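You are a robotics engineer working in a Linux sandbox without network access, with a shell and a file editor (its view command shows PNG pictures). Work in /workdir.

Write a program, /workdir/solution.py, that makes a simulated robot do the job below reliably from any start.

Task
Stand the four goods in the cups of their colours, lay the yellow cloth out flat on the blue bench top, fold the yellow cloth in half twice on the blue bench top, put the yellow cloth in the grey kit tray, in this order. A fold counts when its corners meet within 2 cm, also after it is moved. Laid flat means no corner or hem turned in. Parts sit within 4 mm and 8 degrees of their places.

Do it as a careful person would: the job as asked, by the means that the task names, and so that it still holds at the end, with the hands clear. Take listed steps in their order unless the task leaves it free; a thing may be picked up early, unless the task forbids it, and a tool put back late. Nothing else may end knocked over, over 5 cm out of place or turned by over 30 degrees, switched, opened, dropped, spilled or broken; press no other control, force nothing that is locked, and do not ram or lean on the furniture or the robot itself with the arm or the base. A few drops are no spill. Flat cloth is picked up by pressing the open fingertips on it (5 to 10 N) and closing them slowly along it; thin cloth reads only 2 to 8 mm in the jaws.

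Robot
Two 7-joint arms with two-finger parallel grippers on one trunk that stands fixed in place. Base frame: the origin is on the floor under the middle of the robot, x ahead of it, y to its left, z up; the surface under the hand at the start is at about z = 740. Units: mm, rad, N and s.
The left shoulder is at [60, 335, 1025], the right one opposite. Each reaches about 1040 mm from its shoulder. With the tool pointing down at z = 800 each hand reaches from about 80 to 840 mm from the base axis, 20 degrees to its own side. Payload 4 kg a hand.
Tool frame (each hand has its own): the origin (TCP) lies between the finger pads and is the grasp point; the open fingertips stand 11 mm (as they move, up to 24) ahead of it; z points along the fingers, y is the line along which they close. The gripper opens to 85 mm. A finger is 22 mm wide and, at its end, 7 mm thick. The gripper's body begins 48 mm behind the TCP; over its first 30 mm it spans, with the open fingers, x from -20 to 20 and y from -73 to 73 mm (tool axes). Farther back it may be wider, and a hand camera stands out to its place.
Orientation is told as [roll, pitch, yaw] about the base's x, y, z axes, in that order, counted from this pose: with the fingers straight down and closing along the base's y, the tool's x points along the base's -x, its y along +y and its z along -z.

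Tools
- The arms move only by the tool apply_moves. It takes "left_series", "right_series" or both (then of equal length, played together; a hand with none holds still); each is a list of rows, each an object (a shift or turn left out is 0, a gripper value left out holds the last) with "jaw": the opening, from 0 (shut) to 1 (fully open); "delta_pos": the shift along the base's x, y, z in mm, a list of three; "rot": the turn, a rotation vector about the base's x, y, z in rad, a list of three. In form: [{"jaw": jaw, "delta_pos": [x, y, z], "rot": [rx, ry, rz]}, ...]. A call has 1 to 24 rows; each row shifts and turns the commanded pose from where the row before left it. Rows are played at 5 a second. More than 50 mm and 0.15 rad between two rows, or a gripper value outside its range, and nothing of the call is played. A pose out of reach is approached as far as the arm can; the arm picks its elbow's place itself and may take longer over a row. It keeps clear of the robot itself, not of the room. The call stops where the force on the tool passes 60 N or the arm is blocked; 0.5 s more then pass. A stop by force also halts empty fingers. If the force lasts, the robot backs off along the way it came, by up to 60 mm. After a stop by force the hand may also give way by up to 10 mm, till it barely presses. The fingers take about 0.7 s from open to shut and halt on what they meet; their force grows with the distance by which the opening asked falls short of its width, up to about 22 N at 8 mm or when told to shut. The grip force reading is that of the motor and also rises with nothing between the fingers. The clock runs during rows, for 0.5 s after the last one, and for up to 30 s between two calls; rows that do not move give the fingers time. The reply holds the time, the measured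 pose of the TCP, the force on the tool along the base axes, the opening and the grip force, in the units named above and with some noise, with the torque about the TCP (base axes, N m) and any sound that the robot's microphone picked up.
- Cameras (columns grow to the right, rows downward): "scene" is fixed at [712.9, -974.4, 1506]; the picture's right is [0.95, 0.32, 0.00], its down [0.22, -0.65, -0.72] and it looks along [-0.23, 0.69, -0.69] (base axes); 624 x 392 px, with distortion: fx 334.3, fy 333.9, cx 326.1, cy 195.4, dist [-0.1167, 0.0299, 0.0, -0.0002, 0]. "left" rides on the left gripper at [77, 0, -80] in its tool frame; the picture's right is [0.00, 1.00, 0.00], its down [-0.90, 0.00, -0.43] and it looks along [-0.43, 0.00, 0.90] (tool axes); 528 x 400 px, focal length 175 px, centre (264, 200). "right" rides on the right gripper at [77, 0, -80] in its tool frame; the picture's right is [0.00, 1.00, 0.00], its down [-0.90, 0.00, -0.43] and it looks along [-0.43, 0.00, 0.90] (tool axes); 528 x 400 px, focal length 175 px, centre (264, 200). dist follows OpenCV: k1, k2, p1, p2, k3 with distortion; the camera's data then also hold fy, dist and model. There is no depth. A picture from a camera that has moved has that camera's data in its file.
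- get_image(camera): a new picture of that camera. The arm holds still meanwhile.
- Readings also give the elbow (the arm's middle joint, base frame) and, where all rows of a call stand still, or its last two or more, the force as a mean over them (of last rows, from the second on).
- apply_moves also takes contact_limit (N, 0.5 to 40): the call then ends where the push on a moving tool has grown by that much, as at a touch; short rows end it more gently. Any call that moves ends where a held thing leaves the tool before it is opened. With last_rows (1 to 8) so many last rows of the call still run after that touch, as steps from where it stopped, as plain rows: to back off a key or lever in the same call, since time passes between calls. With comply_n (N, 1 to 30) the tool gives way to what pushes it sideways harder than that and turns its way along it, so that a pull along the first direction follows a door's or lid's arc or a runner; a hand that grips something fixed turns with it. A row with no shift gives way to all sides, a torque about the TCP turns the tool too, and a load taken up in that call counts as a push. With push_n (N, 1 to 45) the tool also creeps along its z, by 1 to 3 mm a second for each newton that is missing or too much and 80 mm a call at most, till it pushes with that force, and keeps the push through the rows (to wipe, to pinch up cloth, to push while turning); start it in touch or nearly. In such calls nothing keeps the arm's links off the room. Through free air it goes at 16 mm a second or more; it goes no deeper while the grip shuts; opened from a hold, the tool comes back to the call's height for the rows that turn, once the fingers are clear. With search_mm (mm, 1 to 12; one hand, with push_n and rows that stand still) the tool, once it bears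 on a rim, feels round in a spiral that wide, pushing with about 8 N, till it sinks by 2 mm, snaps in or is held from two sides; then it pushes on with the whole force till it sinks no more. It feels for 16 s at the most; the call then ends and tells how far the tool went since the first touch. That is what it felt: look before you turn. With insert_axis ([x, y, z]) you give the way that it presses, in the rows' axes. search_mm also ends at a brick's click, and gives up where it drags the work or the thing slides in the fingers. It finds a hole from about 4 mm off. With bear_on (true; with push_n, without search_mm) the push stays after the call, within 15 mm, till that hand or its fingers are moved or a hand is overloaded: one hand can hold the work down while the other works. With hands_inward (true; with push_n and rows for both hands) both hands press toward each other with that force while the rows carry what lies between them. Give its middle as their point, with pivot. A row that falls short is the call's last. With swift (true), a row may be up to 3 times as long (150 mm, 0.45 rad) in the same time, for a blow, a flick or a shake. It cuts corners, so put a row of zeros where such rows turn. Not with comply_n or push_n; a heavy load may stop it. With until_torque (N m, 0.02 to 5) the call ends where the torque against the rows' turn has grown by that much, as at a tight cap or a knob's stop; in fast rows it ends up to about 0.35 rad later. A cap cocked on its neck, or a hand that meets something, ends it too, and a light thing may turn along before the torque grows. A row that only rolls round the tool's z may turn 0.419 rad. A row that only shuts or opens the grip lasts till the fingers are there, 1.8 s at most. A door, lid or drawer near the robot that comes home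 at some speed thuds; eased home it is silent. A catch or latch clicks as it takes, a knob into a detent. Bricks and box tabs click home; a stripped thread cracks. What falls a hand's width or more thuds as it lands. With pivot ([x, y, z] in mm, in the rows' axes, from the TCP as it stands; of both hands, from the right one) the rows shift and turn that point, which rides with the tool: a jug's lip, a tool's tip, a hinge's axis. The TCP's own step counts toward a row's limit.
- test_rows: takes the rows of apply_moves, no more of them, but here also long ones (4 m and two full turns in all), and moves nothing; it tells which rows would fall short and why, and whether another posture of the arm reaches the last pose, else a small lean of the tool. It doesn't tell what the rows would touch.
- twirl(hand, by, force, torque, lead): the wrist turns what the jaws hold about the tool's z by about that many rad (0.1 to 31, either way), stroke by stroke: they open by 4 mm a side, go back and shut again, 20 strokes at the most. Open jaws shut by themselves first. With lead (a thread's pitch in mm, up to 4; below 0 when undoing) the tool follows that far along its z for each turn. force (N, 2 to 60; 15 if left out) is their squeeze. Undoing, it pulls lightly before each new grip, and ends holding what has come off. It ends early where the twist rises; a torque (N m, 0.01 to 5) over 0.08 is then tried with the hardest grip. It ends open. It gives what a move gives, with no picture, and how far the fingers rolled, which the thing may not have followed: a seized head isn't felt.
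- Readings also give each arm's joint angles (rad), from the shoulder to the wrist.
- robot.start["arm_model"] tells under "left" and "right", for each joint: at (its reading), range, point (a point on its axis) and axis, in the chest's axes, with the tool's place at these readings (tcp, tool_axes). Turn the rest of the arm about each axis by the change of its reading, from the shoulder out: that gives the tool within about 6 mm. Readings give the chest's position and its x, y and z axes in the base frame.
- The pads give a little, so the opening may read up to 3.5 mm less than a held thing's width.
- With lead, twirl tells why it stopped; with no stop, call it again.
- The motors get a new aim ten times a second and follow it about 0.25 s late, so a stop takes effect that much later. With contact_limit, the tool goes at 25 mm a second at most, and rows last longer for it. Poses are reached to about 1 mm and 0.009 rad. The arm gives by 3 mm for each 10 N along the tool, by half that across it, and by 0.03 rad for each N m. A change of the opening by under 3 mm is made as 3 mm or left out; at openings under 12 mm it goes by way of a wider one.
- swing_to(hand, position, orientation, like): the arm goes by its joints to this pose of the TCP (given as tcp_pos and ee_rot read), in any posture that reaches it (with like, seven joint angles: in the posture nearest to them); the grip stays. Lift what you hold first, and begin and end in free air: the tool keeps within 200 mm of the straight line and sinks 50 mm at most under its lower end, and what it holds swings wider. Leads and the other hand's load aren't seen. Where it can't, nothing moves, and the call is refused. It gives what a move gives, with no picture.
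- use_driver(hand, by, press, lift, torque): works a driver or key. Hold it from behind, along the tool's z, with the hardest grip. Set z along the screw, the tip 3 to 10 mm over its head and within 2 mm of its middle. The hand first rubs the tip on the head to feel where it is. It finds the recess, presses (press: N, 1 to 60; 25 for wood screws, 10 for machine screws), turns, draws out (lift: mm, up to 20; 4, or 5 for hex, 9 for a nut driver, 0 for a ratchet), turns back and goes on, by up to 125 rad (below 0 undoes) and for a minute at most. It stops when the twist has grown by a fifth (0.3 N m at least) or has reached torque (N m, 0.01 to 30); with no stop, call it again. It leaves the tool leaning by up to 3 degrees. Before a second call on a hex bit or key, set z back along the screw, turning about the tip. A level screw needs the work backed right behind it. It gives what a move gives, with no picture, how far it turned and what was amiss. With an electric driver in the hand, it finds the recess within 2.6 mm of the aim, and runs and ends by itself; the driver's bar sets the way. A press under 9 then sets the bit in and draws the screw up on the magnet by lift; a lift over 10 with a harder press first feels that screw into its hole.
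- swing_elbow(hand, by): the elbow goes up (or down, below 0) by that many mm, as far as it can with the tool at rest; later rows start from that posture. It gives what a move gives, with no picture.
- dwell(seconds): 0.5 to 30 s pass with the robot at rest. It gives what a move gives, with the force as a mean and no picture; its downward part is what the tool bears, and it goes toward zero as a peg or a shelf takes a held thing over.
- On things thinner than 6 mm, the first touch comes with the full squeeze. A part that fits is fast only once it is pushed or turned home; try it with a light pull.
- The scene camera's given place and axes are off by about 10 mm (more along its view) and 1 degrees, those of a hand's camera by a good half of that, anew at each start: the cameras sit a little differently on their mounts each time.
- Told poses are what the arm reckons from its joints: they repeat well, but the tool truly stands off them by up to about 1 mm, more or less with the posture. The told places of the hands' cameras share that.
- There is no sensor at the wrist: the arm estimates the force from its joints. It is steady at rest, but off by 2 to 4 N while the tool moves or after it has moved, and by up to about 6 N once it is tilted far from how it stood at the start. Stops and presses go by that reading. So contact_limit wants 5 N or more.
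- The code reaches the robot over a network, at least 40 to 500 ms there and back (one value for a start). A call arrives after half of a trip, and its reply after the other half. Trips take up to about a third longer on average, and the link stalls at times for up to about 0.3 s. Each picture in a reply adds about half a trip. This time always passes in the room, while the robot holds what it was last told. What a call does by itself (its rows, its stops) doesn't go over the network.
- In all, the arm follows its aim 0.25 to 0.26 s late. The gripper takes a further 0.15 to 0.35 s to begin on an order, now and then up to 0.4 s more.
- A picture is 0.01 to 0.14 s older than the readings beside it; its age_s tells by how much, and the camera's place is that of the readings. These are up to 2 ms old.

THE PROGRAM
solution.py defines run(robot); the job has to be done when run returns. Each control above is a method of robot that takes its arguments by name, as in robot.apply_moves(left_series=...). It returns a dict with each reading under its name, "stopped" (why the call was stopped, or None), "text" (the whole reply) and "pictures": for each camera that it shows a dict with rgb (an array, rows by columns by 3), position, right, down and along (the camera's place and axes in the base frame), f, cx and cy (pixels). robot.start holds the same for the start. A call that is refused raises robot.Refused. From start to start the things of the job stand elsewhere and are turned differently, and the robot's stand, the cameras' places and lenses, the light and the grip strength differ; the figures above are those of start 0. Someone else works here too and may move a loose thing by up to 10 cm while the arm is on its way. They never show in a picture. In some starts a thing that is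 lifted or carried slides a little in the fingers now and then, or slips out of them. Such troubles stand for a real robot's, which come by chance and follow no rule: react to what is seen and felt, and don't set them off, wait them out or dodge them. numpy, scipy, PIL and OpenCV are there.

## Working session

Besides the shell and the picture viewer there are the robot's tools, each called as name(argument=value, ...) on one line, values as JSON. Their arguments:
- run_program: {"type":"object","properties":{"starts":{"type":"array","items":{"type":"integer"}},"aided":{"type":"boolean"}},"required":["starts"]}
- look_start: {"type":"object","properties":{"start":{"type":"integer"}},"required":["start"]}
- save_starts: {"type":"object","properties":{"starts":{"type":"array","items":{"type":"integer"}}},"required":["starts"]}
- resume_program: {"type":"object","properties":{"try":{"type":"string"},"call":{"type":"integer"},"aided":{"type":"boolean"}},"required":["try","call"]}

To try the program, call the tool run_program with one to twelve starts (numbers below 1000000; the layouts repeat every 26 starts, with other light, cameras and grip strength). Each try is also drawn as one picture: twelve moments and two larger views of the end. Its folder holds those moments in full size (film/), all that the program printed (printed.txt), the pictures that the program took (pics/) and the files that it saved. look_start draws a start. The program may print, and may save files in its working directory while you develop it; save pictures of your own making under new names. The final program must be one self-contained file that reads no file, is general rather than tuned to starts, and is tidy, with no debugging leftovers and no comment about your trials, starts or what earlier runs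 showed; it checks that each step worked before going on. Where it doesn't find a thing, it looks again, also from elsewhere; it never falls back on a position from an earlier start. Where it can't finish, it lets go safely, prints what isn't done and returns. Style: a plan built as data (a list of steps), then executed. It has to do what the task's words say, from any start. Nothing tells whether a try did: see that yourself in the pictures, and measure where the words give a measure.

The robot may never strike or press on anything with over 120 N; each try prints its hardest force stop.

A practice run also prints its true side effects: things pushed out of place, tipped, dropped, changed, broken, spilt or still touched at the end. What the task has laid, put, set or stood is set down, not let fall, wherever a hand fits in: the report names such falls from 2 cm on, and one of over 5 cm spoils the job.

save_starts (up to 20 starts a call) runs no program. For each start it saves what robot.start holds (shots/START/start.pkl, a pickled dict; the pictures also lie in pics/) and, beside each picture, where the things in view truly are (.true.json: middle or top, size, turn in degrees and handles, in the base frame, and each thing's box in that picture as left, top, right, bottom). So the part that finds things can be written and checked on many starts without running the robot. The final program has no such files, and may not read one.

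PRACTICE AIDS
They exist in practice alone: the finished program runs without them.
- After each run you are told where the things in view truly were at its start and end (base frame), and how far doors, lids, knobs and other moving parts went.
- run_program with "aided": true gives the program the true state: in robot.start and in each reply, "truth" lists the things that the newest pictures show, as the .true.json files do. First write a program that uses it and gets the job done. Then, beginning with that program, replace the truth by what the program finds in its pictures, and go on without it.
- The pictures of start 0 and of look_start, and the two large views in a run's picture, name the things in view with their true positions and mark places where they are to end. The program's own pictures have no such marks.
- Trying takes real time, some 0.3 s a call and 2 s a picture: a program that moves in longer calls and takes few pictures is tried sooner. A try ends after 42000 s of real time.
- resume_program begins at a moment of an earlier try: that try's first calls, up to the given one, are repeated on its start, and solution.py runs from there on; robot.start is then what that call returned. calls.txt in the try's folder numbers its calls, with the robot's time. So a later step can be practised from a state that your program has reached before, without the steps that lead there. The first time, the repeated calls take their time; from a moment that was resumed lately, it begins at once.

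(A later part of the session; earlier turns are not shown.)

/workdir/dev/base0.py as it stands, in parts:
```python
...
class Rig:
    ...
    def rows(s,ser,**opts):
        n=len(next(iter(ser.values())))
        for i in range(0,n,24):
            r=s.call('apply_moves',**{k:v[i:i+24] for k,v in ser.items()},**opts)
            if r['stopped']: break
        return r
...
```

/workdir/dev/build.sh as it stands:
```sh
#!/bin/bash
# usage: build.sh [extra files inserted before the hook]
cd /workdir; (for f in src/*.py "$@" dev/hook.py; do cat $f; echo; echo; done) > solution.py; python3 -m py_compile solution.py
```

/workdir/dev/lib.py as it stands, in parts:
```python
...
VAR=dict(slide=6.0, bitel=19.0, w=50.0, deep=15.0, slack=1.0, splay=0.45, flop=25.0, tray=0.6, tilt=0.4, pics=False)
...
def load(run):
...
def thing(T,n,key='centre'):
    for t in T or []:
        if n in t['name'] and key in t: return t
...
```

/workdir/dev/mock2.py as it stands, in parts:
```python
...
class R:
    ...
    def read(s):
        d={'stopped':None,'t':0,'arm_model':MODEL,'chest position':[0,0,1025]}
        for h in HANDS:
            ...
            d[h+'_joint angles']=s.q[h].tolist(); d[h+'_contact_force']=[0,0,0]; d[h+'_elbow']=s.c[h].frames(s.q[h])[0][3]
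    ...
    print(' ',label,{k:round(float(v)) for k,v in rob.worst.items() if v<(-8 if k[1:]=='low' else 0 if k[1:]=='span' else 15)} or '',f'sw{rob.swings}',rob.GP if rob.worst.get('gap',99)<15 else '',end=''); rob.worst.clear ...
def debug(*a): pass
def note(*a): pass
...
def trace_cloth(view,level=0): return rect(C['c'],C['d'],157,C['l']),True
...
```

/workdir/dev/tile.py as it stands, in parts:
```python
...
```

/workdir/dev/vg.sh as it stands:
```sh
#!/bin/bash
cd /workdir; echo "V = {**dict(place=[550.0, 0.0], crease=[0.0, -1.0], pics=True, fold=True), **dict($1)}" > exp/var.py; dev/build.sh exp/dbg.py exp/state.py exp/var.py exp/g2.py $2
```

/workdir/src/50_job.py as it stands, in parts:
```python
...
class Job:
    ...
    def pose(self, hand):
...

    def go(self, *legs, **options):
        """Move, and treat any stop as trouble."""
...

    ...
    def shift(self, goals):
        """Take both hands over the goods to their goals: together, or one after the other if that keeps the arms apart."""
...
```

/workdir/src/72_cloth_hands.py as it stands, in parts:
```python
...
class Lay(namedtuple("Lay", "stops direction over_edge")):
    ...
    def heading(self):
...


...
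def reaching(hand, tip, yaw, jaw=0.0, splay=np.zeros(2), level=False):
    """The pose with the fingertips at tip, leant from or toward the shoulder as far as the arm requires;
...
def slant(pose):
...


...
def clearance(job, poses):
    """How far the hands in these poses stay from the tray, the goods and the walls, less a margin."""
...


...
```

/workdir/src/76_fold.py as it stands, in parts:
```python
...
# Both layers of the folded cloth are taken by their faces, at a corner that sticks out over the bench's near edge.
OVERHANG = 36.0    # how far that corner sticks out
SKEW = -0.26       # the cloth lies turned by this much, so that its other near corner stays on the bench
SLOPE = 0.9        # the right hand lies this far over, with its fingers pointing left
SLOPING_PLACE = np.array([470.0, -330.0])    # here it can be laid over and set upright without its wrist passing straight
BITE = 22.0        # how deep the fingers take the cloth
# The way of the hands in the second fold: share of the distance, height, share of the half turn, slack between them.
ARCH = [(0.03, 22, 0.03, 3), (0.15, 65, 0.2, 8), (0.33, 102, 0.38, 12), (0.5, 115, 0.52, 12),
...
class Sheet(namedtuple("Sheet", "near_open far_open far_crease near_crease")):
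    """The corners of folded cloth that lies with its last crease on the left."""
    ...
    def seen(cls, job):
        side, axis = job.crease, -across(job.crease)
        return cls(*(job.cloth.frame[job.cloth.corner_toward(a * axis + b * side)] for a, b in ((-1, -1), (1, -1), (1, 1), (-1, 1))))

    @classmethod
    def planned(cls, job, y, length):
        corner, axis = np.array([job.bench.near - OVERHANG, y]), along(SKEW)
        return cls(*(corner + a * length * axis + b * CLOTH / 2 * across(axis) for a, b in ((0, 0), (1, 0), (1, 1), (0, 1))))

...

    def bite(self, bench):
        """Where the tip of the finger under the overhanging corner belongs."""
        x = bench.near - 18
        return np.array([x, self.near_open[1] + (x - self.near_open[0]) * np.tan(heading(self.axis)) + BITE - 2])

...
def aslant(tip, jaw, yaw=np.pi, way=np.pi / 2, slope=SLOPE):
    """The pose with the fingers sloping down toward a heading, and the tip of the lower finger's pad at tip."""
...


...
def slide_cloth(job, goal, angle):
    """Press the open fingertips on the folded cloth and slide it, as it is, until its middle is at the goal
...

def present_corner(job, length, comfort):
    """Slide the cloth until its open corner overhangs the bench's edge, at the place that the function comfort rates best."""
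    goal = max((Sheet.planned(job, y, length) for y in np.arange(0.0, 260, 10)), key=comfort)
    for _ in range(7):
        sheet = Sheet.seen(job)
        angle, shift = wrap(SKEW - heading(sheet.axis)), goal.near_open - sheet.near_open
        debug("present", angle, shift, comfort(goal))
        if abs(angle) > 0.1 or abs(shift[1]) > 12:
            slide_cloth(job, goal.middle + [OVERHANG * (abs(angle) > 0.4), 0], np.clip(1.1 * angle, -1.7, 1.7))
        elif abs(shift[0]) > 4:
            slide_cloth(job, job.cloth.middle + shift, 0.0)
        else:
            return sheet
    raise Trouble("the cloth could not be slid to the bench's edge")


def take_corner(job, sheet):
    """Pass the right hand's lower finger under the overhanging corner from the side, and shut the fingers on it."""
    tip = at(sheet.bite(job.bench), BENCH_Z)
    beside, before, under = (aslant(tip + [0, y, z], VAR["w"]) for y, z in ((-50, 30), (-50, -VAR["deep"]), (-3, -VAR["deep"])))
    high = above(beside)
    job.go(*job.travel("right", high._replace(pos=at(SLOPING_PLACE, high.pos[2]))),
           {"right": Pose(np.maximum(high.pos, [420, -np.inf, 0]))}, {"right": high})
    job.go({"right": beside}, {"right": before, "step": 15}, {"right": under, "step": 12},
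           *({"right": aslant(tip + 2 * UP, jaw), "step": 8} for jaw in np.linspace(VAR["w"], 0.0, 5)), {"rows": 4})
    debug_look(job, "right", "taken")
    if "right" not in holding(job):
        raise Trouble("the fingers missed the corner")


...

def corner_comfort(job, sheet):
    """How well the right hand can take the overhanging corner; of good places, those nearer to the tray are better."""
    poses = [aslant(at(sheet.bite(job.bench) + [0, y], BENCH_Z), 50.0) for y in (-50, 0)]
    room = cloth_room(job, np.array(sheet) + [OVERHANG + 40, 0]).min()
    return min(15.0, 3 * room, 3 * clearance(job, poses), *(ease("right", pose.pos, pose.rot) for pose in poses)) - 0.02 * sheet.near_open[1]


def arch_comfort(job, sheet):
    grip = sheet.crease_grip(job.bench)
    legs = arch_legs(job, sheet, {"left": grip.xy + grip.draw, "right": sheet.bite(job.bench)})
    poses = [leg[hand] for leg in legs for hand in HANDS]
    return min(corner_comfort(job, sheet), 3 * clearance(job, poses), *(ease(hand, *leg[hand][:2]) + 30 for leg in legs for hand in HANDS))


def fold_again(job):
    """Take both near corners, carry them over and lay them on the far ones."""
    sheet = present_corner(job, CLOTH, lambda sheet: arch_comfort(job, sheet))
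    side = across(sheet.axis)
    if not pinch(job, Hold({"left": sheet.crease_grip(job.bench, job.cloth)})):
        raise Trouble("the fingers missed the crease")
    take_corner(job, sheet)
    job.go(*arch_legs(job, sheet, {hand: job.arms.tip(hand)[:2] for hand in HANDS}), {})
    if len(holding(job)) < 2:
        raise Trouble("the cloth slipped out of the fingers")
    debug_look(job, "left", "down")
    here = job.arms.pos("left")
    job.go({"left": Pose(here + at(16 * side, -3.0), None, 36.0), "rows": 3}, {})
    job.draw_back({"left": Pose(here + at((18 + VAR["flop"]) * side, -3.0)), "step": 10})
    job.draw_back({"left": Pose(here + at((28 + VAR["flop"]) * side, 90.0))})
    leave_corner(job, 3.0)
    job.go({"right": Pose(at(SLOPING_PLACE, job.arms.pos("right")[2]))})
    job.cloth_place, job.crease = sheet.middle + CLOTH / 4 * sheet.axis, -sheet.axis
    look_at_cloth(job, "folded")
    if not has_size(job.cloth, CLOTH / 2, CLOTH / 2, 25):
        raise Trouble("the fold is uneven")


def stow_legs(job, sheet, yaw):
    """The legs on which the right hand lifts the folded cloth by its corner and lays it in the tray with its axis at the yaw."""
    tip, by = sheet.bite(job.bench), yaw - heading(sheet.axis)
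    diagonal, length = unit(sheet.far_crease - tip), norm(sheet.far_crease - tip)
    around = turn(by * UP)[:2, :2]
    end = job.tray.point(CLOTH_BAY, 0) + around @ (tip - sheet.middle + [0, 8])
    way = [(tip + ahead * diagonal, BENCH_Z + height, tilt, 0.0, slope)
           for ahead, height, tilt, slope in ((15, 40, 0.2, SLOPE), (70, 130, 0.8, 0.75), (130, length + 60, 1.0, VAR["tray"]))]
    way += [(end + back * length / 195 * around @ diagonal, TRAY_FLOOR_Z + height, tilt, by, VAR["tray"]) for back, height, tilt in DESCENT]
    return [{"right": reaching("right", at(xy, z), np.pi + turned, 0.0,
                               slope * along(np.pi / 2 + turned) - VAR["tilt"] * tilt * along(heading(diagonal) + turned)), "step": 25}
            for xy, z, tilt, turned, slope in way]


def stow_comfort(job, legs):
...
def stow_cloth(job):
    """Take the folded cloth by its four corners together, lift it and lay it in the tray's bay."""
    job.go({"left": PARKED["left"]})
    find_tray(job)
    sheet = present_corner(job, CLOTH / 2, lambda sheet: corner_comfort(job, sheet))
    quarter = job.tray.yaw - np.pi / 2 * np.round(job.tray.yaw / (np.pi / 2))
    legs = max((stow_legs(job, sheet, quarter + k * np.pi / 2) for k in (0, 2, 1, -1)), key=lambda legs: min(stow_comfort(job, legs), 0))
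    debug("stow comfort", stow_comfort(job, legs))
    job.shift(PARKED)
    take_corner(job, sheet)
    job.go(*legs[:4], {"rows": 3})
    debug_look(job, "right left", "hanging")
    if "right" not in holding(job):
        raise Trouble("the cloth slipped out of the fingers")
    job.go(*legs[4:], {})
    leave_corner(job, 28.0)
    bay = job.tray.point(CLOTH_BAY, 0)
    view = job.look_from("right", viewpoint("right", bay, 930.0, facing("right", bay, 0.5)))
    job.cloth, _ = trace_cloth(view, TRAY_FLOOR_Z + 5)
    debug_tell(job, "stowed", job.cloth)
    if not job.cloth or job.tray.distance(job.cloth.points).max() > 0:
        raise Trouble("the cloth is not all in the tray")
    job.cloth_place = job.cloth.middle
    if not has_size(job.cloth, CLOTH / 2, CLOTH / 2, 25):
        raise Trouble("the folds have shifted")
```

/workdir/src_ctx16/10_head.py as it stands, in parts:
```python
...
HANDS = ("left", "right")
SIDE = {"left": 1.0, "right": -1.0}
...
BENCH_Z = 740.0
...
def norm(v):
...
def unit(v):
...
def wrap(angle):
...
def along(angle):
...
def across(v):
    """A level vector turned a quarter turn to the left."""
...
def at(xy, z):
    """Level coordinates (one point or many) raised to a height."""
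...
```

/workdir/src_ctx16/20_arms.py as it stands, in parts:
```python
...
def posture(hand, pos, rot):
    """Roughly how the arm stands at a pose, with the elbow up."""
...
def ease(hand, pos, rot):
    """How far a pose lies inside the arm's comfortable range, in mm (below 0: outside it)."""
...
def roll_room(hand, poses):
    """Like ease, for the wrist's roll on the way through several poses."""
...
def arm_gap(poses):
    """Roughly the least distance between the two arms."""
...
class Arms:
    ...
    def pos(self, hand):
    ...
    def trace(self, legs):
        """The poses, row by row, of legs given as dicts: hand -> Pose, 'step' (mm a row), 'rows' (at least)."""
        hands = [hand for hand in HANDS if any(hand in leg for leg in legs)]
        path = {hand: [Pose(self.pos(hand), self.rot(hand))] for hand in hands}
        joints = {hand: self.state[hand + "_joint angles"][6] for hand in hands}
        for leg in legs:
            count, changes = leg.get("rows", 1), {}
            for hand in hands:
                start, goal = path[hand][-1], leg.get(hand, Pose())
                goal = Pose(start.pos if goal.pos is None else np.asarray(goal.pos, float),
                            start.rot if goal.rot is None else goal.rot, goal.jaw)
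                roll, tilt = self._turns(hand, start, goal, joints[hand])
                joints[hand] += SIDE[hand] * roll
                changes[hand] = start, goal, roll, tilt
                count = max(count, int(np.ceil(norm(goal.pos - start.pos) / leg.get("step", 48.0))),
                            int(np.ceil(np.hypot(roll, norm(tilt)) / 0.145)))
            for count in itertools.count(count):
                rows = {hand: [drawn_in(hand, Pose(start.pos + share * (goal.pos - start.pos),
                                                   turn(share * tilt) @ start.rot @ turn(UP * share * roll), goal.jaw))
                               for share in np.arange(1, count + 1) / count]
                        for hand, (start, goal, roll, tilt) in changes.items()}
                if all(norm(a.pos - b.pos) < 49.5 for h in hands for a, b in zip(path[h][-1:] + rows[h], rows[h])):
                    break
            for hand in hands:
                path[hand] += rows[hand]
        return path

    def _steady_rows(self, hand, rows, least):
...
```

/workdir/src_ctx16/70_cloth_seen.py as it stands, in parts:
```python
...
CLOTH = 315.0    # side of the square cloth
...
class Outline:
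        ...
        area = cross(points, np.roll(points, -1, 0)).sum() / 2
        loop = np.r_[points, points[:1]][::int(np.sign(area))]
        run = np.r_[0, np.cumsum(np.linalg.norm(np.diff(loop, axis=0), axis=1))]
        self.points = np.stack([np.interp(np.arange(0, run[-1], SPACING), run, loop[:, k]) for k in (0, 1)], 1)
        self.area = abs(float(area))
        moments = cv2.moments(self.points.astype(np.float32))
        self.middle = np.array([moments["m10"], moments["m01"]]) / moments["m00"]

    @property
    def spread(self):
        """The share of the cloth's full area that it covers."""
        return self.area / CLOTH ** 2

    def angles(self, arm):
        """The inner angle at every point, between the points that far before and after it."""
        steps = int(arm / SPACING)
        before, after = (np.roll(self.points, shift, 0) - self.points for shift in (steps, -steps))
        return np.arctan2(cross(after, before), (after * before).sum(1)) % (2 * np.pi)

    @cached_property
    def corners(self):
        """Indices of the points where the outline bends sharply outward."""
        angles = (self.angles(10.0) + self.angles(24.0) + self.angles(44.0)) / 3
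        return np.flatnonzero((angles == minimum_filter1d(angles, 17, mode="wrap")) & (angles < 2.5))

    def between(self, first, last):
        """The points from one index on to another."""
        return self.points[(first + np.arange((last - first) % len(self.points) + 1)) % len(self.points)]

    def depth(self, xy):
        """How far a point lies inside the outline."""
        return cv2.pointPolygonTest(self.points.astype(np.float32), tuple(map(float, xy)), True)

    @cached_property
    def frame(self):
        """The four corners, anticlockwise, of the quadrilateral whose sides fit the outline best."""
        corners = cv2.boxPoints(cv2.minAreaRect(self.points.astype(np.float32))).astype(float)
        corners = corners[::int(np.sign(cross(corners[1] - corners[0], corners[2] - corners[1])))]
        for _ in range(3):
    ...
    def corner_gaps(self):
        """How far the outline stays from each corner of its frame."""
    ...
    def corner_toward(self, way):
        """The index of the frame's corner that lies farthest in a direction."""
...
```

View /workdir/view/a.png

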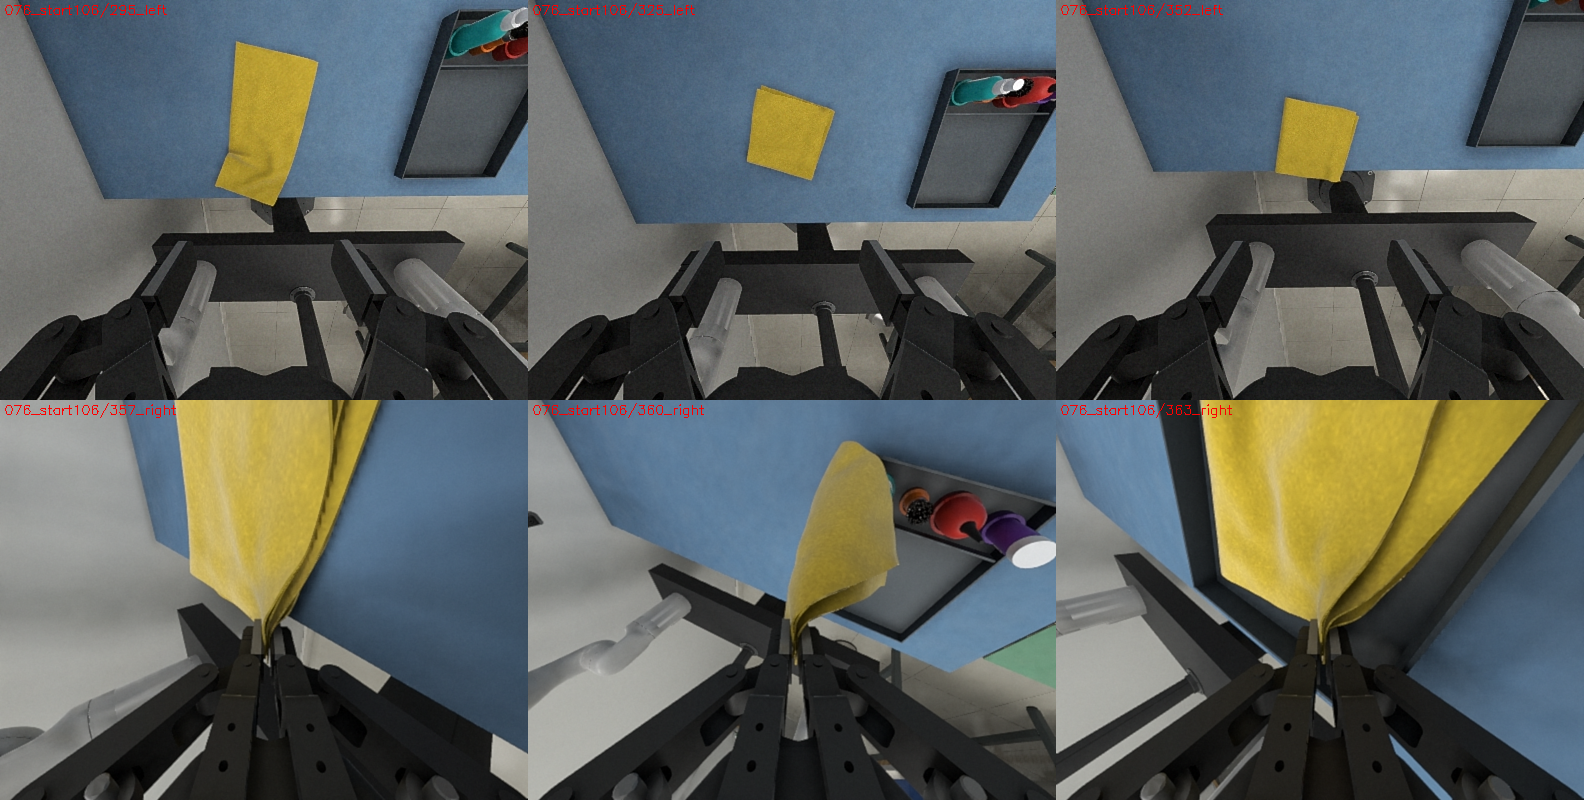

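```bash
cd /workdir; for r in 074 075; do grep "^## turned\|^## seen\|slide from\|present" runs/${r}_start106/dbg.txt | sed 's/\[\[.*\]\]//' | cut -c1-150; done; grep -h "^## turned" runs/055_*/dbg.txt | sed 's/\[\[.*\]\]//' | awk '{print $(NF-6),$(NF-4),$(NF-2),$(NF)}' | tr '\n' ';'; grep -n "def slide_cloth" -A16 src_ctx16/76_fold.py
```

```text
## seen call 2  [8, 310, 2, 312, 313, 309] open 0.50 top 750.00
## turned call 9  [8, 309, 2, 314, 314, 309] open 0.50 top 751.00
## turned call 18  [8, 304, 2, 310, 309, 304] open 0.50 top 752.00
## turned call 25  [9, 304, 2, 310, 310, 304] open 0.50 top 751.00
## turned call 32  [9, 308, 2, 315, 314, 309] open 0.50 top 754.00
## turned call 39  [8, 310, 2, 316, 316, 311] open 0.50 top 754.00
## seen call 2  [8, 310, 2, 312, 313, 309] open 0.50 top 750.00 err 313/313
    present 2.85 [-426.07   20.08] 13.00
    slide from [554.75  -3.27 742.17]
## turned call 9  [7, 311, 2, 315, 315, 311] open 0.49 top 760.00 err 315/315
    present 1.24 [-125.47 -189.42] 13.00
    slide from [494.45 130.42 742.28]
## turned call 18  [7, 310, 2, 315, 315, 310] open 0.48 top 762.00 err 315/315
    present -0.00 [-31.72  -7.04] 13.00
    slide from [491.91 137.37 742.07]
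## turned call 25  [8, 312, 2, 316, 316, 312] open 0.49 top 762.00 err 316/316
    present -0.02 [-2.38  4.63] 13.00
    present -1.58 [-311.13   80.02] 13.00
    slide from [534.9  111.4  743.47]
6, 302] 0.49 764.00;33, 40] 0.27 763.00;12, 257] 0.49 768.00;17, 17] 0.27 759.00;7, 297] 0.51 752.00;23, 50] 0.27 760.00;2, 302] 0.50 756.00;4, 19] 0.26 772.00;6, 297] 0.50 755.00;5, 30] 0.27 759.00;2, 311] 0.51 750.00;2, 5] 0.26 762.00;13, 298] 0.50 755.00;20, 26] 0.26 762.00;310, 303] 0.48 766.00;304, 300] 0.50 757.00;40, 58] 0.27 761.00;312, 309] 0.50 750.00;2, 19] 0.27 762.00;308, 306] 0.50 751.00;27, 6] 0.27 760.00;12, 301] 0.51 752.00;19, 29] 0.26 764.00;6, 288] 0.49 759.00;4, 301] 0.51 753.00;5, 23] 0.27 758.00;5, 25] 0.27 758.00;294, 281] 0.52 759.00;13, 305] 0.50 754.00;306, 298] 0.50 756.00;17, 293] 0.50 756.00;32, 9] 0.26 766.00;72:def slide_cloth(job, goal, facing_way):
73-    """Press the open fingertips on the folded cloth, in a line with its crease, and slide it, as it is,
74-    until its middle is at the goal and its crease faces this way."""
75-    outline = job.cloth
76-    angle = wrap(heading(facing_way) - heading(job.crease))
77-    options = [[reaching(hand, at(xy, BENCH_Z + 7), heading(job.crease) + flip + by, JAW_MAX, level=True)
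78-                for xy, by in ((outline.middle, 0), (goal, angle))] + [hand] for hand in HANDS for flip in (0, np.pi)]
79-    first, last, hand = max(options, key=lambda option: min(
80-        roll_room(option[2], option[:2]), 3 * clearance(job, option[:2]), 60 + 10 * SIDE[option[2]]) - 400 * sum(map(slant, option[:2])))
81-    approach(job, {hand: first})
82-    job.go({hand: Pose(), "rows": 3}, push_n=5.0)
83-    job.go({hand: Pose(last.pos + job.arms.pos(hand) - first.pos, last.rot), "step": 15}, push_n=5.0)
84-    job.go({hand: Pose(job.arms.pos(hand) + 60 * UP)})
85-    job.cloth_place = goal
86-    look_at_cloth(job, "turned")
87-    job.crease = job.cloth.side_point(job.cloth.side_toward(-along(heading(job.crease) + 0.8 * angle)))[1]
88-
```

```bash
cd /workdir && cat dev/lib.py | head -60; python3 - <<'E'
p='src/70_cloth_seen.py'; s=open(p).read()
s=s.replace('''    @property
    def sides(self):''','''    @cached_property
    def tips(self):
        """The frame's corners, moved to where they just enclose the outline close by."""
        tips = []
        for k, corner in enumerate(self.frame):
            normals = np.array([across(unit(self.frame[k - 1] - corner)), across(unit(corner - self.frame[(k + 1) % 4]))])
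            close = self.points[np.linalg.norm(self.points - corner, axis=1) < self.corner_gaps[k] + 20]
            tips.append(np.linalg.solve(normals, (close @ normals.T).max(0)))
        return np.array(tips)

    @property
    def sides(self):''')
open(p,'w').write(s)
E
```

```text
import glob,pickle,sys,time,os
os.environ.setdefault('OMP_NUM_THREADS','1'); os.environ.setdefault('OPENBLAS_NUM_THREADS','1')
exec(compile('\n\n'.join(open(f).read() for f in sorted(glob.glob('/workdir/src/*.py'))),'sol','exec'))
def debug(*a):
    if os.environ.get("D"): print("   ",*a)
VAR=dict(slide=6.0, bitel=19.0, w=50.0, deep=15.0, slack=1.0, splay=0.45, flop=25.0, tray=0.6, tilt=0.4, pics=False)
def unevenness(o): return max((1-o.spread)/0.035,(CLOTH-o.sides.min())/12,o.corner_gaps.max()/10,o.raggedness/8)
np.set_printoptions(precision=2,suppress=True,linewidth=200)
def load(run):
    L=pickle.load(open(f'/workdir/runs/{run}/log.pkl','rb')); st=L[0][1]; cams={}; V=[]
    for h in HANDS:
        if os.path.exists(f'/workdir/runs/{run}/job.pkl'):
            cams[h]=Camera.__new__(Camera); vars(cams[h]).update(pickle.load(open(f'/workdir/runs/{run}/job.pkl','rb'))['cams'][h])
        else: cams[h]=Camera(st['pictures'][h],np.array(st[h+'_tcp_pos'])); cams[h].balance(st['pictures'][h])
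    last=None
    for i,e in enumerate(L):
        r=e[1]
        if 'left_tcp_pos' in r: last=r
        for h in HANDS:
            if h in r.get('pictures',{}) and last:
                v=View(h,cams[h],r['pictures'][h],last[h+'_tcp_pos']); v.i=i; v.state=last; v.truth=r.get('truth'); V.append(v)
    return L,cams,V
def thing(T,n,key='centre'):
    for t in T or []:
        if n in t['name'] and key in t: return t
def bgr(v): return np.clip(v.rgb[:,:,::-1]*255,0,255).astype('uint8').copy()
def tile(ims,cols,out='/workdir/view/a.png',sc=1):
    ims=[cv2.resize(i,None,fx=sc,fy=sc,interpolation=cv2.INTER_AREA if sc<1 else cv2.INTER_CUBIC) for i in ims]
    h=max(i.shape[0] for i in ims); w=max(i.shape[1] for i in ims)
    ims=[cv2.copyMakeBorder(i,0,h-i.shape[0],0,w-i.shape[1],0) for i in ims]
    while len(ims)%cols: ims.append(np.zeros_like(ims[0]))
    cv2.imwrite(out,np.vstack([np.hstack(ims[i:i+cols]) for i in range(0,len(ims),cols)]))
_cal={}
def loadc(run):
    L,cams,V=load(run); f=f'/workdir/runs/{run}/fix.pkl'
    if os.path.exists(f'/workdir/runs/{run}/job.pkl'):
        j=pickle.load(open(f'/workdir/runs/{run}/job.pkl','rb')); return L,cams,V,Bench(*j['bench']),Tray(*j['tray'])
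    if not os.path.exists(f):
        k=next((i for i in range(2,len(V)-7) if [v.hand for v in V[i:i+8]]==['left','right']*4),None)
        b,t,a=calibrate(V[k:k+8],cams); pickle.dump(({h:cams[h].fix for h in cams},tuple(b),tuple(t)),open(f,'wb'))
    fx,b,t=pickle.load(open(f,'rb'))
    for h in cams: cams[h].fix=fx[h]
    return L,cams,V,Bench(*b),Tray(*t)
def topview(v,c=None,half=230,cell=1.0,z=743,marks=True):
    t=thing(v.truth,'cloth')
    if c is None: c=np.array(t['centre'][:2])
    g=np.arange(half,-half,-cell); G=np.stack(np.meshgrid(g,g,indexing='ij'),-1)+c
    im=cv2.remap(bgr(v),v.project(at(G,z)).astype('float32'),None,cv2.INTER_CUBIC)
    if t and marks:
        for k,p in enumerate(t['own_corners']):
            q=v.on_level(v.project(np.array(p)),z); px=((c+half-q)/cell)[::-1].astype(int)
            cv2.circle(im,tuple(map(int,px)),4,(0,0,255) if p[2]<748 else (255,0,255),1); cv2.putText(im,str(k),(int(px[0])+5,int(px[1])-5),0,0.4,(0,0,0),1)
    return im
def draw_outline(im,o,c,half=230,frame=True):
    px=lambda q:tuple(int(round(x)) for x in (c+half-q)[::-1])
    for p in o.points[::2]: cv2.circle(im,px(p),0,(0,0,0),-1)
    for k in o.corners: cv2.circle(im,px(o.points[k]),6,(255,255,255),1)
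    if frame:
        for k in range(4): cv2.line(im,px(o.frame[k-1]),px(o.frame[k]),(0,255,0),1)
def draw_grips(im,grips,c,half=230):
```

```bash
cd /workdir && cat > dev/t_tips.py <<'E'
import sys; sys.path.insert(0,'/workdir/dev'); from lib import *
import re
R=[];F=[]
for run in sys.argv[1:]:
    L,cams,V=load(run)
    calls=[int(m) for m in re.findall(r'## (?:turned|folded) call (\d+)',open(f'/workdir/runs/{run}/dbg.txt').read())]
    for v in V:
        if v.i in calls:
            o,whole=trace_cloth(v); t=thing(v.truth,'cloth')
            if not whole or not 0.45<o.spread<0.56: continue
            c=np.array(t['own_corners']); 
            for k in range(4):
                d=np.linalg.norm(c[:,:2]-o.frame[k],axis=1)
                if (d<25).sum()==2:
                    e=[unit(o.frame[k]-o.frame[(k+j)%4]) for j in (1,-1)]
                    if norm(o.frame[k]-o.frame[(k+1)%4])<200: e=e[::-1]
                    e=np.array(e); env=(c[d<25,:2]@e.T).max(0)
                    R.append(e@o.tips[k]-env); F.append(e@o.frame[k]-env)
R=np.array(R);F=np.array(F); print(len(R),'tips',R.mean(0),R.std(0),np.abs(R).max(0),'frame',F.mean(0),F.std(0),np.abs(F).max(0))
E
python3 dev/t_tips.py 074_start106 075_start106 076_start106; python3 dev/t_tips.py $(ls runs | grep ^055)
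```

```text
22 tips [1.6  3.08] [0.94 1.87] [3.32 6.44] frame [1.73 7.12] [1.31 4.46] [ 4.01 14.92]
69 tips [1.21 2.05] [1.73 1.35] [7.3  4.86] frame [0.89 3.19] [1.81 2.35] [6.69 8.94]
```

```bash
cd /workdir && python3 - <<'E'
p='src/76_fold.py'; s=open(p).read()
def rep(a,b):
    global s
    assert s.count(a)==1,(a,s.count(a)); s=s.replace(a,b)
rep('''OVERHANG = 36.0    # how far that corner sticks out
SKEW = -0.26       # the cloth lies turned by this much, so that its other near corner stays on the bench
''','''# How the cloth lies for that: its length, how far the corner sticks out (any farther and it droops),
# by how much the cloth is turned, so that the other near corner stays on the bench, and how deep the fingers take it.
Offer = namedtuple("Offer", "length overhang skew bite")
HALVED = Offer(CLOTH, 28.0, -0.26, 21.0)
QUARTERED = Offer(CLOTH / 2, 33.0, -0.5, 26.0)
''')
rep('''BITE = 22.0        # how deep the fingers take the cloth
''','')
rep("job.cloth.frame[job.cloth.corner_toward(a * axis + b * side)]","job.cloth.tips[job.cloth.corner_toward(a * axis + b * side)]")
rep('''    def planned(cls, job, y, length):
        corner, axis = np.array([job.bench.near - OVERHANG, y]), along(SKEW)
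        return cls(*(corner + a * length * axis''','''    def planned(cls, job, y, offer):
        corner, axis = np.array([job.bench.near - offer.overhang, y]), along(offer.skew)
        return cls(*(corner + a * offer.length * axis''')
rep('''    def bite(self, bench):''','''    def bite(self, bench, offer):''')
rep('''        x = bench.near - 18
''','''        x = bench.near - 16
''')
rep("np.tan(heading(self.axis)) + BITE - 2])","np.tan(heading(self.axis)) + offer.bite])")
rep("def present_corner(job, length, comfort):","def present_corner(job, offer, comfort):")
rep("Sheet.planned(job, y, length) for","Sheet.planned(job, y, offer) for")
rep("wrap(SKEW - heading(sheet.axis))","wrap(offer.skew - heading(sheet.axis))")
rep("[OVERHANG * (abs(angle) > 0.4), 0]","[offer.overhang * (abs(angle) > 0.4), 0]")
rep("        if abs(angle) > 0.1 or abs(shift[1]) > 12:","        if abs(angle) > 0.15 or abs(shift[1]) > 15:")
rep('''        elif abs(shift[0]) > 4:
            slide_cloth(job, job.cloth.middle + shift, 0.0)''','''        elif abs(shift[0]) > 4:
            slide_cloth(job, job.cloth.middle + 1.08 * shift, 0.0)''')
rep("np.clip(1.1 * angle, -1.7, 1.7)","np.clip(1.06 * angle, -2.0, 2.0)")
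rep('''def take_corner(job, sheet):''','''def take_corner(job, bite):''')
rep('''    tip = at(sheet.bite(job.bench), BENCH_Z)
    beside, before, under = (aslant(tip + [0, y, z], VAR["w"]) for y, z in ((-50, 30), (-50, -VAR["deep"]), (-3, -VAR["deep"])))
''','''    tip = at(bite, BENCH_Z)
    beside, before, under = (aslant(tip + [-7, y, z], VAR["w"]) for y, z in ((-55, 30), (-55, -VAR["deep"]), (-3, -VAR["deep"])))
''')
rep('''{"right": under, "step": 12},
''','''{"right": under, "step": 12},
           {"right": aslant(tip + [-4, -2, -8], VAR["w"]), "step": 10},
''')
rep("np.linspace(VAR[\"w\"], 0.0, 5)","np.linspace(VAR[\"w\"] - 10, 0.0, 5)")
rep("def corner_comfort(job, sheet):","def corner_comfort(job, sheet, offer):")
rep("aslant(at(sheet.bite(job.bench) + [0, y], BENCH_Z), 50.0) for y in (-50, 0)]","aslant(at(sheet.bite(job.bench, offer) + [0, y], BENCH_Z), 50.0) for y in (-55, 0)]")
rep("np.array(sheet) + [OVERHANG + 40, 0]","np.array(sheet) + [offer.overhang + 40, 0]")
rep('''"right": sheet.bite(job.bench)})''','''"right": sheet.bite(job.bench, HALVED)})''')
rep("min(corner_comfort(job, sheet), 3 *","min(corner_comfort(job, sheet, HALVED), 3 *")
rep("present_corner(job, CLOTH, lambda","present_corner(job, HALVED, lambda")
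rep('''    take_corner(job, sheet)
    job.go(*arch_legs''','''    take_corner(job, sheet.bite(job.bench, HALVED))
    job.go(*arch_legs''')
rep("tip, by = sheet.bite(job.bench), yaw","tip, by = sheet.bite(job.bench, QUARTERED), yaw")
rep("present_corner(job, CLOTH / 2, lambda sheet: corner_comfort(job, sheet))","present_corner(job, QUARTERED, lambda sheet: corner_comfort(job, sheet, QUARTERED))")
rep('''    take_corner(job, sheet)
    job.go(*legs[:4]''','''    take_corner(job, sheet.bite(job.bench, QUARTERED))
    job.go(*legs[:4]''')
rep("around @ (tip - sheet.middle + [0, 8])","around @ (tip - sheet.middle + [0, 12])")
open(p,'w').write(s)
E
sed -i 's/w=50.0, deep=15.0/w=66.0, deep=26.0/' exp/dbg.py dev/lib.py; dev/build.sh exp/dbg.py; python3 dev/mock2.py 2>&1 | sed 's/array//g' | cut -c1-300; dev/vg.sh ""
```

```text
216 544  taken {'rlow': -33} sw2   down {'rj5': 12} sw2   down {'rj5': 12} sw0   F {'rj5': 12} sw1   taken {'rlow': -33} sw2   hanging {'rq2': 0, 'rj7': -119} sw0   down {'rj7': -129, 'rq2': 3} sw0   S {'rj7': -76} sw0 
216 544  taken {'rlow': -33} sw0   down {'rj5': 14} sw2   down  sw0   F  sw0   taken {'rlow': -33} sw1   hanging  sw0   down  sw0   S  sw0 
266 494  taken {'rlow': -33} sw1   down  sw2   down  sw0   F  sw2   taken {'rlow': -33} sw1   hanging {'rq6': 12} sw1   down  sw0   S  sw0 
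266 544  taken {'rlow': -33} sw1   down  sw2   down  sw0   F  sw2   taken {'rlow': -33} sw1   hanging {'rq6': 12} sw1   down  sw0   S  sw0 
316 494  taken {'rlow': -33} sw2   down  sw0   down  sw0   F  sw2   taken {'rlow': -33} sw2   hanging  sw0   down  sw0   S  sw0 
316 544  taken {'rlow': -33} sw2   down  sw0   down  sw0   F  sw2   taken {'rlow': -33} sw2   hanging  sw0   down  sw0   S  sw0 
316 644  taken {'rlow': -33} sw0   down  sw2   down  sw0   F  sw0   taken {'rlow': -33} sw2   hanging  sw0   down  sw0   S  sw0 
366 494  taken {'rlow': -33} sw2   down  sw1   down  sw0   F  sw0   taken {'rlow': -33} sw2   hanging  sw0   down  sw0   S  sw0 
366 544  taken {'rlow': -33} sw2   down  sw1   down  sw0   F  sw0   taken {'rlow': -33} sw2   hanging  sw0   down  sw0   S  sw0 
366 594  taken {'rlow': -33} sw2   down  sw1   down  sw0   F {'rq6': 10} sw1   taken {'rlow': -33} sw2   hanging  sw0   down  sw0   S  sw0 
416 494  taken {'rlow': -33} sw2   down  sw1   down  sw0   F  sw0   taken {'rlow': -33} sw3   hanging  sw0   down  sw0   S  sw0 
416 544  taken {'rlow': -33} sw2   down  sw1   down  sw0   F  sw0   taken {'rlow': -33} sw3   hanging  sw0   down  sw0   S  sw0 
416 644  taken {'rlow': -33} sw2   down  sw1   down  sw0   F {'rq6': -3} sw1   taken {'rlow': -33} sw2   hanging  sw0   down  sw0   S  sw0 
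```

```bash
cd /workdir && dev/build.sh exp/dbg.py; sed -e 's/^def debug(\*a): pass/def debug(*a): print(*[np.round(x,2) if not isinstance(x,str) else x for x in a])/' -e 's/in sorted(set(\(.*\))):$/in sorted(set(\1))[:1]:/' dev/mock2.py > /tmp/m.py; cat >> /tmp/m.py <<'E'
print(job.tray)
sheet=max((Sheet.planned(job,y,QUARTERED) for y in np.arange(0.,260,10)),key=lambda s:corner_comfort(job,s,QUARTERED)); print(sheet)
for k in (0,1,2,-1):
    legs=stow_legs(job,sheet,job.tray.yaw+np.pi/2+k*np.pi/2); P=[l['right'] for l in legs]
    print(k,round(stow_comfort(job,legs)),np.round([posture('right',p.pos,p.rot).roll for p in P],1),[round(ease('right',p.pos,p.rot)) for p in P],round(clearance(job,P[3:])),P[-1].pos.round())
E
Q=1 python3 /tmp/m.py 2>&1 | sed 's/array//g' | cut -c1-300 | tail -22
```

```text
pinched [3.] [748]
  taken {'rlow': -33} sw2 [ 1.22  0.97  0.11  2.21 -2.68  0.97  1.49]
  down {'rj5': 12} sw2 [ 0.66  0.95 -0.15  2.07 -3.01  0.76 -1.44]
  down {'rj5': 12} sw0 [ 0.66  0.95 -0.15  2.07 -3.01  0.76 -1.44]
size? 0.25 [157. 157. 157. 157.] [1.27 1.42 1.01 1.13] 0.72
  F {'rj5': 12} sw1 present -1.76 [-303.08   76.07] 11.0
slide from [435.04 222.52 747.  ]
present -0.06 [-35.56   6.66] 11.0
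slide from [322.87 231.35 747.  ]
present -0.06 [ 2.84 -0.53] 11.0
stow comfort 25.9
  taken {'rlow': -33} sw2 [ 1.1   0.97 -0.01  2.26 -2.72  0.98  1.63]
  hanging {'rq2': 0, 'rj7': -119} sw0 [ 1.71 -0.12  0.31  2.26  0.69  1.22 -4.32]
  down {'rj7': -129, 'rq2': 3} sw0 [ 1.16  0.95  0.2   1.5   0.42  1.04 -3.9 ]
size? 0.25 [157. 157. 157. 157.] [1.01 1.13 1.27 1.42] 0.72
  S {'rj7': -76} sw0 
Tray(x=366.0, y=-108.0, yaw=-1.4660765716752369)
Sheet(near_open=([183., 200.]), far_open=([321.22, 124.49]), far_crease=([396.73, 262.71]), near_crease=([258.51, 338.22]))
0 -34 [ 1.4  0.  -0.6  0.1  0.1  0.2  0.4  0.6  1.   1.3] [73, 86, 98, 17, 20, 60, 111, 151, 98, 66] -21 [ 298. -137.  775.]
1 16 [ 1.4  0.  -0.6  1.   1.1  1.1  1.2  1.4  1.5  1.6] [73, 86, 98, 16, 16, 39, 69, 94, 100, 99] 2 [ 427. -137.  775.]
2 16 [ 1.4  0.  -0.6  2.   1.8  1.8  1.8  2.   2.2  2.3] [73, 86, 98, 49, 16, 43, 87, 108, 136, 133] 1 [427.  -8. 775.]
-1 9 [ 1.4  0.  -0.6 -0.5 -0.3 -0.2  0.   0.2 -0.5 -0.6] [73, 86, 98, 130, 105, 71, 24, 13, 14, 9] 11 [311.  -8. 778.]
```

```bash
cd /workdir && python3 - <<'E'
p='src/20_arms.py'; s=open(p).read()
s=s.replace('''                joints[hand] += SIDE[hand] * roll
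''','')
s=s.replace('''                path[hand] += rows[hand]
''','''                path[hand] += rows[hand]
                joints[hand] = np.unwrap([joints[hand]] + [posture(hand, pose.pos, pose.rot).roll for pose in rows[hand]])[-1]
''')
open(p,'w').write(s)
E
dev/build.sh exp/dbg.py; python3 dev/mock2.py 2>&1 | sed 's/array//g;s/{.rlow.: -33}//g' | cut -c1-300; dev/vg.sh ""
```

```text
216 544  taken  sw2   down {'rj5': 12} sw2   down {'rj5': 12} sw0   F {'rj5': 12} sw1   taken  sw2   hanging {'rq2': 1} sw0   down {'rq2': 5} sw0   S  sw0 
216 544  taken  sw0   down {'rj5': 14} sw2   down  sw0   F  sw0   taken  sw1   hanging  sw0   down  sw0   S  sw0 
266 494  taken  sw1   down  sw2   down  sw0   F  sw2   taken  sw1   hanging {'rq6': 12} sw1   down  sw0   S  sw0 
266 544  taken  sw1   down  sw2   down  sw0   F  sw2   taken  sw1   hanging {'rq6': 12} sw1   down  sw0   S  sw0 
316 494  taken  sw2   down  sw0   down  sw0   F  sw2   taken  sw2   hanging  sw0   down  sw0   S  sw0 
316 544  taken  sw2   down  sw0   down  sw0   F  sw2   taken  sw2   hanging  sw0   down  sw0   S  sw0 
316 644  taken  sw0   down  sw2   down  sw0   F  sw0   taken  sw2   hanging  sw0   down  sw0   S  sw0 
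366 494  taken  sw2   down  sw1   down  sw0   F  sw0   taken  sw2   hanging  sw0   down  sw0   S  sw0 
366 544  taken  sw2   down  sw1   down  sw0   F  sw0   taken  sw2   hanging  sw0   down  sw0   S  sw0 
366 594  taken  sw2   down  sw1   down  sw0   F {'rq6': 10} sw1   taken  sw2   hanging  sw0   down  sw0   S  sw0 
416 494  taken  sw2   down  sw1   down  sw0   F  sw0   taken  sw3   hanging  sw0   down  sw0   S  sw0 
416 544  taken  sw2   down  sw1   down  sw0   F  sw0   taken  sw3   hanging  sw0   down  sw0   S  sw0 
416 644  taken  sw2   down  sw1   down  sw0   F {'rq6': -3} sw1   taken  sw2   hanging  sw0   down  sw0   S  sw0 
```

resume_program(try="055_start106", call=225, aided=true)

```text
start 106: the program ran to its end; ended at 532 s after 53 calls; force stops 0; side effects: none; picture: runs/077_start106/film.png
truly, at the start (base frame, mm): teal spray bottle middle [706.0, -3.0, 794.0], turned -160.0 degrees; orange keyboard brush middle [465.0, -101.0, 779.0], turned 68.0 degrees; red air blower middle [715.0, -242.0, 796.0], turned 25.0 degrees; purple swab tube middle [556.0, -35.0, 786.0], turned 19.0 degrees; yellow cloth middle [611.0, 158.0, 766.0], its own corners [[584.0, 125.0, 741.0], [682.0, 102.0, 741.0], [579.0, 91.0, 774.0], [604.0, 272.0, 742.0]], 19% lying open; blue bench top top [605.0, -5.0, 740.0], turned -90.0 degrees; grey kit tray top [479.0, -295.0, 744.0], turned -90.0 degrees; grey kit tray middle [515.0, -295.0, 755.0], turned -90.0 degrees
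truly, at the end (base frame, mm): teal spray bottle middle [622.0, -216.0, 798.0], turned 25.0 degrees; orange keyboard brush middle [622.0, -267.0, 783.0], turned 45.0 degrees; red air blower middle [622.0, -320.0, 800.0], turned -146.0 degrees; purple swab tube middle [621.0, -376.0, 790.0], turned -22.0 degrees; yellow cloth middle [454.0, 133.0, 746.0], its own corners [[292.0, 148.0, 740.0], [296.0, 144.0, 746.0], [584.0, 33.0, 743.0], [583.0, 34.0, 741.0]], 42% lying open; blue bench top top [605.0, -5.0, 740.0], turned -90.0 degrees; grey kit tray top [479.0, -295.0, 744.0], turned -90.0 degrees; grey kit tray middle [515.0, -295.0, 755.0], turned -90.0 degrees; red scrap tray middle [585.0, -770.0, 754.0], turned -90.0 degrees
```

```bash
cd /workdir && grep -v "^ *$" runs/077_start106/dbg.txt | cut -c1-230 | tail -22; ls runs/077_start106/pics | grep png | tr '\n' ' '
```

```text
40 t506.4 mv6 {'push_n': 6.0} l[464, 133, 755] w85.2 F[2, -2, 4] e208 
    slide from [463.7  133.4  744.47]
41 t507.5 mv2 {'push_n': 6.0} l[462, 135, 755] w85.7 F[2, -3, 4] e208 
42 t508.7 mv2  l[461, 136, 814] w85.2 F[0, -1, 0] e228 
43 t512.8 mv17  l[427, 136, 1080] w85.2 F[1, -2, -2] e259 r[460, -449, 950] w85.2 F[-1, -1, -1] e-409 
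44 get_image {'camera': 'left'}
## turned call 44 [[292, 148, 740], [296, 144, 746], [584, 33, 743], [583, 34, 741]] [8, 309, 2, 313, 314, 307] open 0.42 top 772.00 err 314/314
    present 0.02 [  9.88 -40.51] 13.00
45 t517.0 mv16  l[463, 134, 903] w85.2 F[0, -2, 0] e247 r[460, -450, 950] w85.2 F[0, 0, 0] e-408 
46 t518.9 mv6  l[463, 133, 758] w85.2 F[1, -2, 1] e205 
47 t520.8 mv6 {'push_n': 6.0} l[463, 133, 754] w85.2 F[0, -3, 6] e207 
    slide from [463.28 132.95 743.37]
48 t521.9 mv2 {'push_n': 6.0} l[462, 135, 754] w86.0 F[1, -1, 5] e206 
49 t522.9 mv2  l[461, 135, 812] w85.2 F[1, -4, 0] e225 
50 t527.1 mv17  l[426, 136, 1080] w85.2 F[1, -1, -1] e258 r[460, -450, 950] w85.2 F[-2, 0, -2] e-407 
51 get_image {'camera': 'left'}
## turned call 51 [[292, 148, 740], [296, 144, 746], [584, 33, 743], [583, 34, 741]] [8, 309, 2, 313, 314, 307] open 0.42 top 771.00 err 314/314
## Could not exp: the cloth could not be slid to the bench's edge.
52 t529.2 mv3  l[426, 136, 1079] w45.2 F[1, -1, 0] e258 r[460, -450, 950] w45.2 F[-2, 0, -1] e-408 
53 t531.7 mv8  l[470, 360, 950] w85.2 F[1, -1, 0] e286 r[460, -450, 950] w85.2 F[-1, -2, -1] e-410 
## Not done: exp.
wall 160 cpu 2
268_left.png 270_left.png 277_left.png 285_left.png 293_left.png 300_left.png 308_left.png 315_left.png 323_left.png 
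```

```bash
cd /workdir && grep "^## \|present\|slide from" runs/077_start106/dbg.txt | cut -c1-200 | head -14; python3 dev/tile.py view/a.png 3 1.0 runs/077_start106/pics/{277_left,285_left,293_left}.png
```

```text
## state of 055_start106 [0]
## seen call 2 [[709, 77, 743], [706, 76, 750], [396, 67, 742], [397, 66, 741]] [8, 310, 2, 312, 313, 309] open 0.50 top 750.00 err 313/313
    present 2.85 [-419.2    20.85] 13.00
    slide from [554.72  -3.25 742.07]
## turned call 9 [[420, 276, 742], [420, 271, 748], [470, -35, 742], [471, -34, 741]] [8, 310, 2, 314, 315, 309] open 0.45 top 780.00 err 315/315
    present 1.08 [-118.28 -179.64] 13.00
    slide from [502.13 122.2  742.17]
## turned call 16 [[341, 195, 741], [344, 190, 746], [598, 23, 743], [598, 23, 741]] [8, 304, 2, 309, 309, 304] open 0.40 top 773.00 err 309/309
    present 0.23 [-33.19 -85.81] 13.00
    slide from [502.47 140.62 745.47]
## turned call 23 [[298, 155, 741], [302, 151, 746], [585, 32, 743], [585, 32, 741]] [8, 307, 2, 312, 312, 307] open 0.41 top 773.00 err 312/312
    present 0.06 [  5.73 -45.98] 13.00
    slide from [467.39 133.24 745.07]
## turned call 30 [[293, 149, 740], [296, 145, 746], [584, 33, 743], [583, 34, 741]] [8, 309, 2, 312, 313, 308] open 0.41 top 772.00 err 313/313
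```

View /workdir/view/a.png

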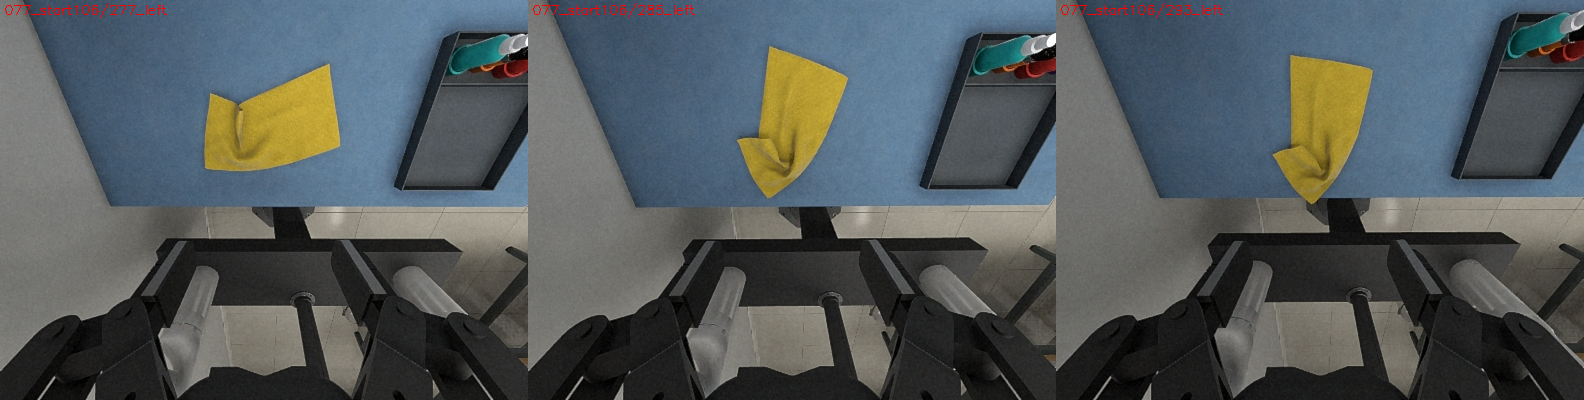

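```bash
cd /workdir && cat > dev/t_turn.py <<'E'
import sys; sys.path.insert(0,'/workdir/dev'); from lib import *
for near in (216,316,416):
  for half in (90,105):
    for quarter in (0,1):
      res=[]
      for gx,gy in itertools.product((near+160,near+200,near+260),(100,150,200)):
        m=np.array([near+94.,60]); best=None
        for fl,fr in itertools.product((0,np.pi),repeat=2):
            P=[]
            for s in np.linspace(0,1,5):
                c=m+s*(np.array([gx,gy])-m); a=1.31*s
                P.append({h:reaching(h,at(c+SIDE[h]*half*along(np.pi/2+a),747),a+f+quarter*np.pi/2,85.,level=True) for h,f in zip(HANDS,(fl,fr))})
            r=(min(arm_gap(p) for p in P),min(ease(h,p[h].pos,p[h].rot) for p in P for h in HANDS),min(roll_room(h,[p[h] for p in P]) for h in HANDS),max(slant(p[h]) for p in P for h in HANDS))
            sc=min(2*r[0],r[1]+30,r[2])-100*r[3]
            if best is None or sc>best[0]: best=(sc,gx,gy,round(fl),round(fr),np.round(r,2))
        res.append(best)
      print(near,half,quarter,*max(res,key=lambda b:b[0])[1:])
E
python3 dev/t_turn.py
```

```text
216 90 0 476 100 0 3 [24.53  9.14 55.32  0.08]
216 90 1 376 100 0 0 [-5.81  8.31 99.01  0.12]
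216 105 0 476 100 0 3 [48.84  6.96 47.73  0.12]
216 105 1 416 150 0 0 [ 24.18   8.53 103.97   0.12]
316 90 0 476 100 0 3 [24.53 17.55 58.93  0.  ]
316 90 1 476 150 0 0 [ 10.01  10.67 132.48   0.  ]
316 105 0 516 100 0 3 [39.58 19.35 52.11  0.  ]
316 105 1 516 100 0 0 [ 39.58  19.35 137.46   0.  ]
416 90 0 576 100 3 3 [ 22.72   9.85 236.29   0.08]
416 90 1 576 100 0 0 [-16.93  15.13 156.71   0.12]
416 105 0 576 100 3 3 [ 51.17   9.07 235.02   0.12]
416 105 1 576 100 0 0 [ -3.59  13.8  161.35   0.16]
```

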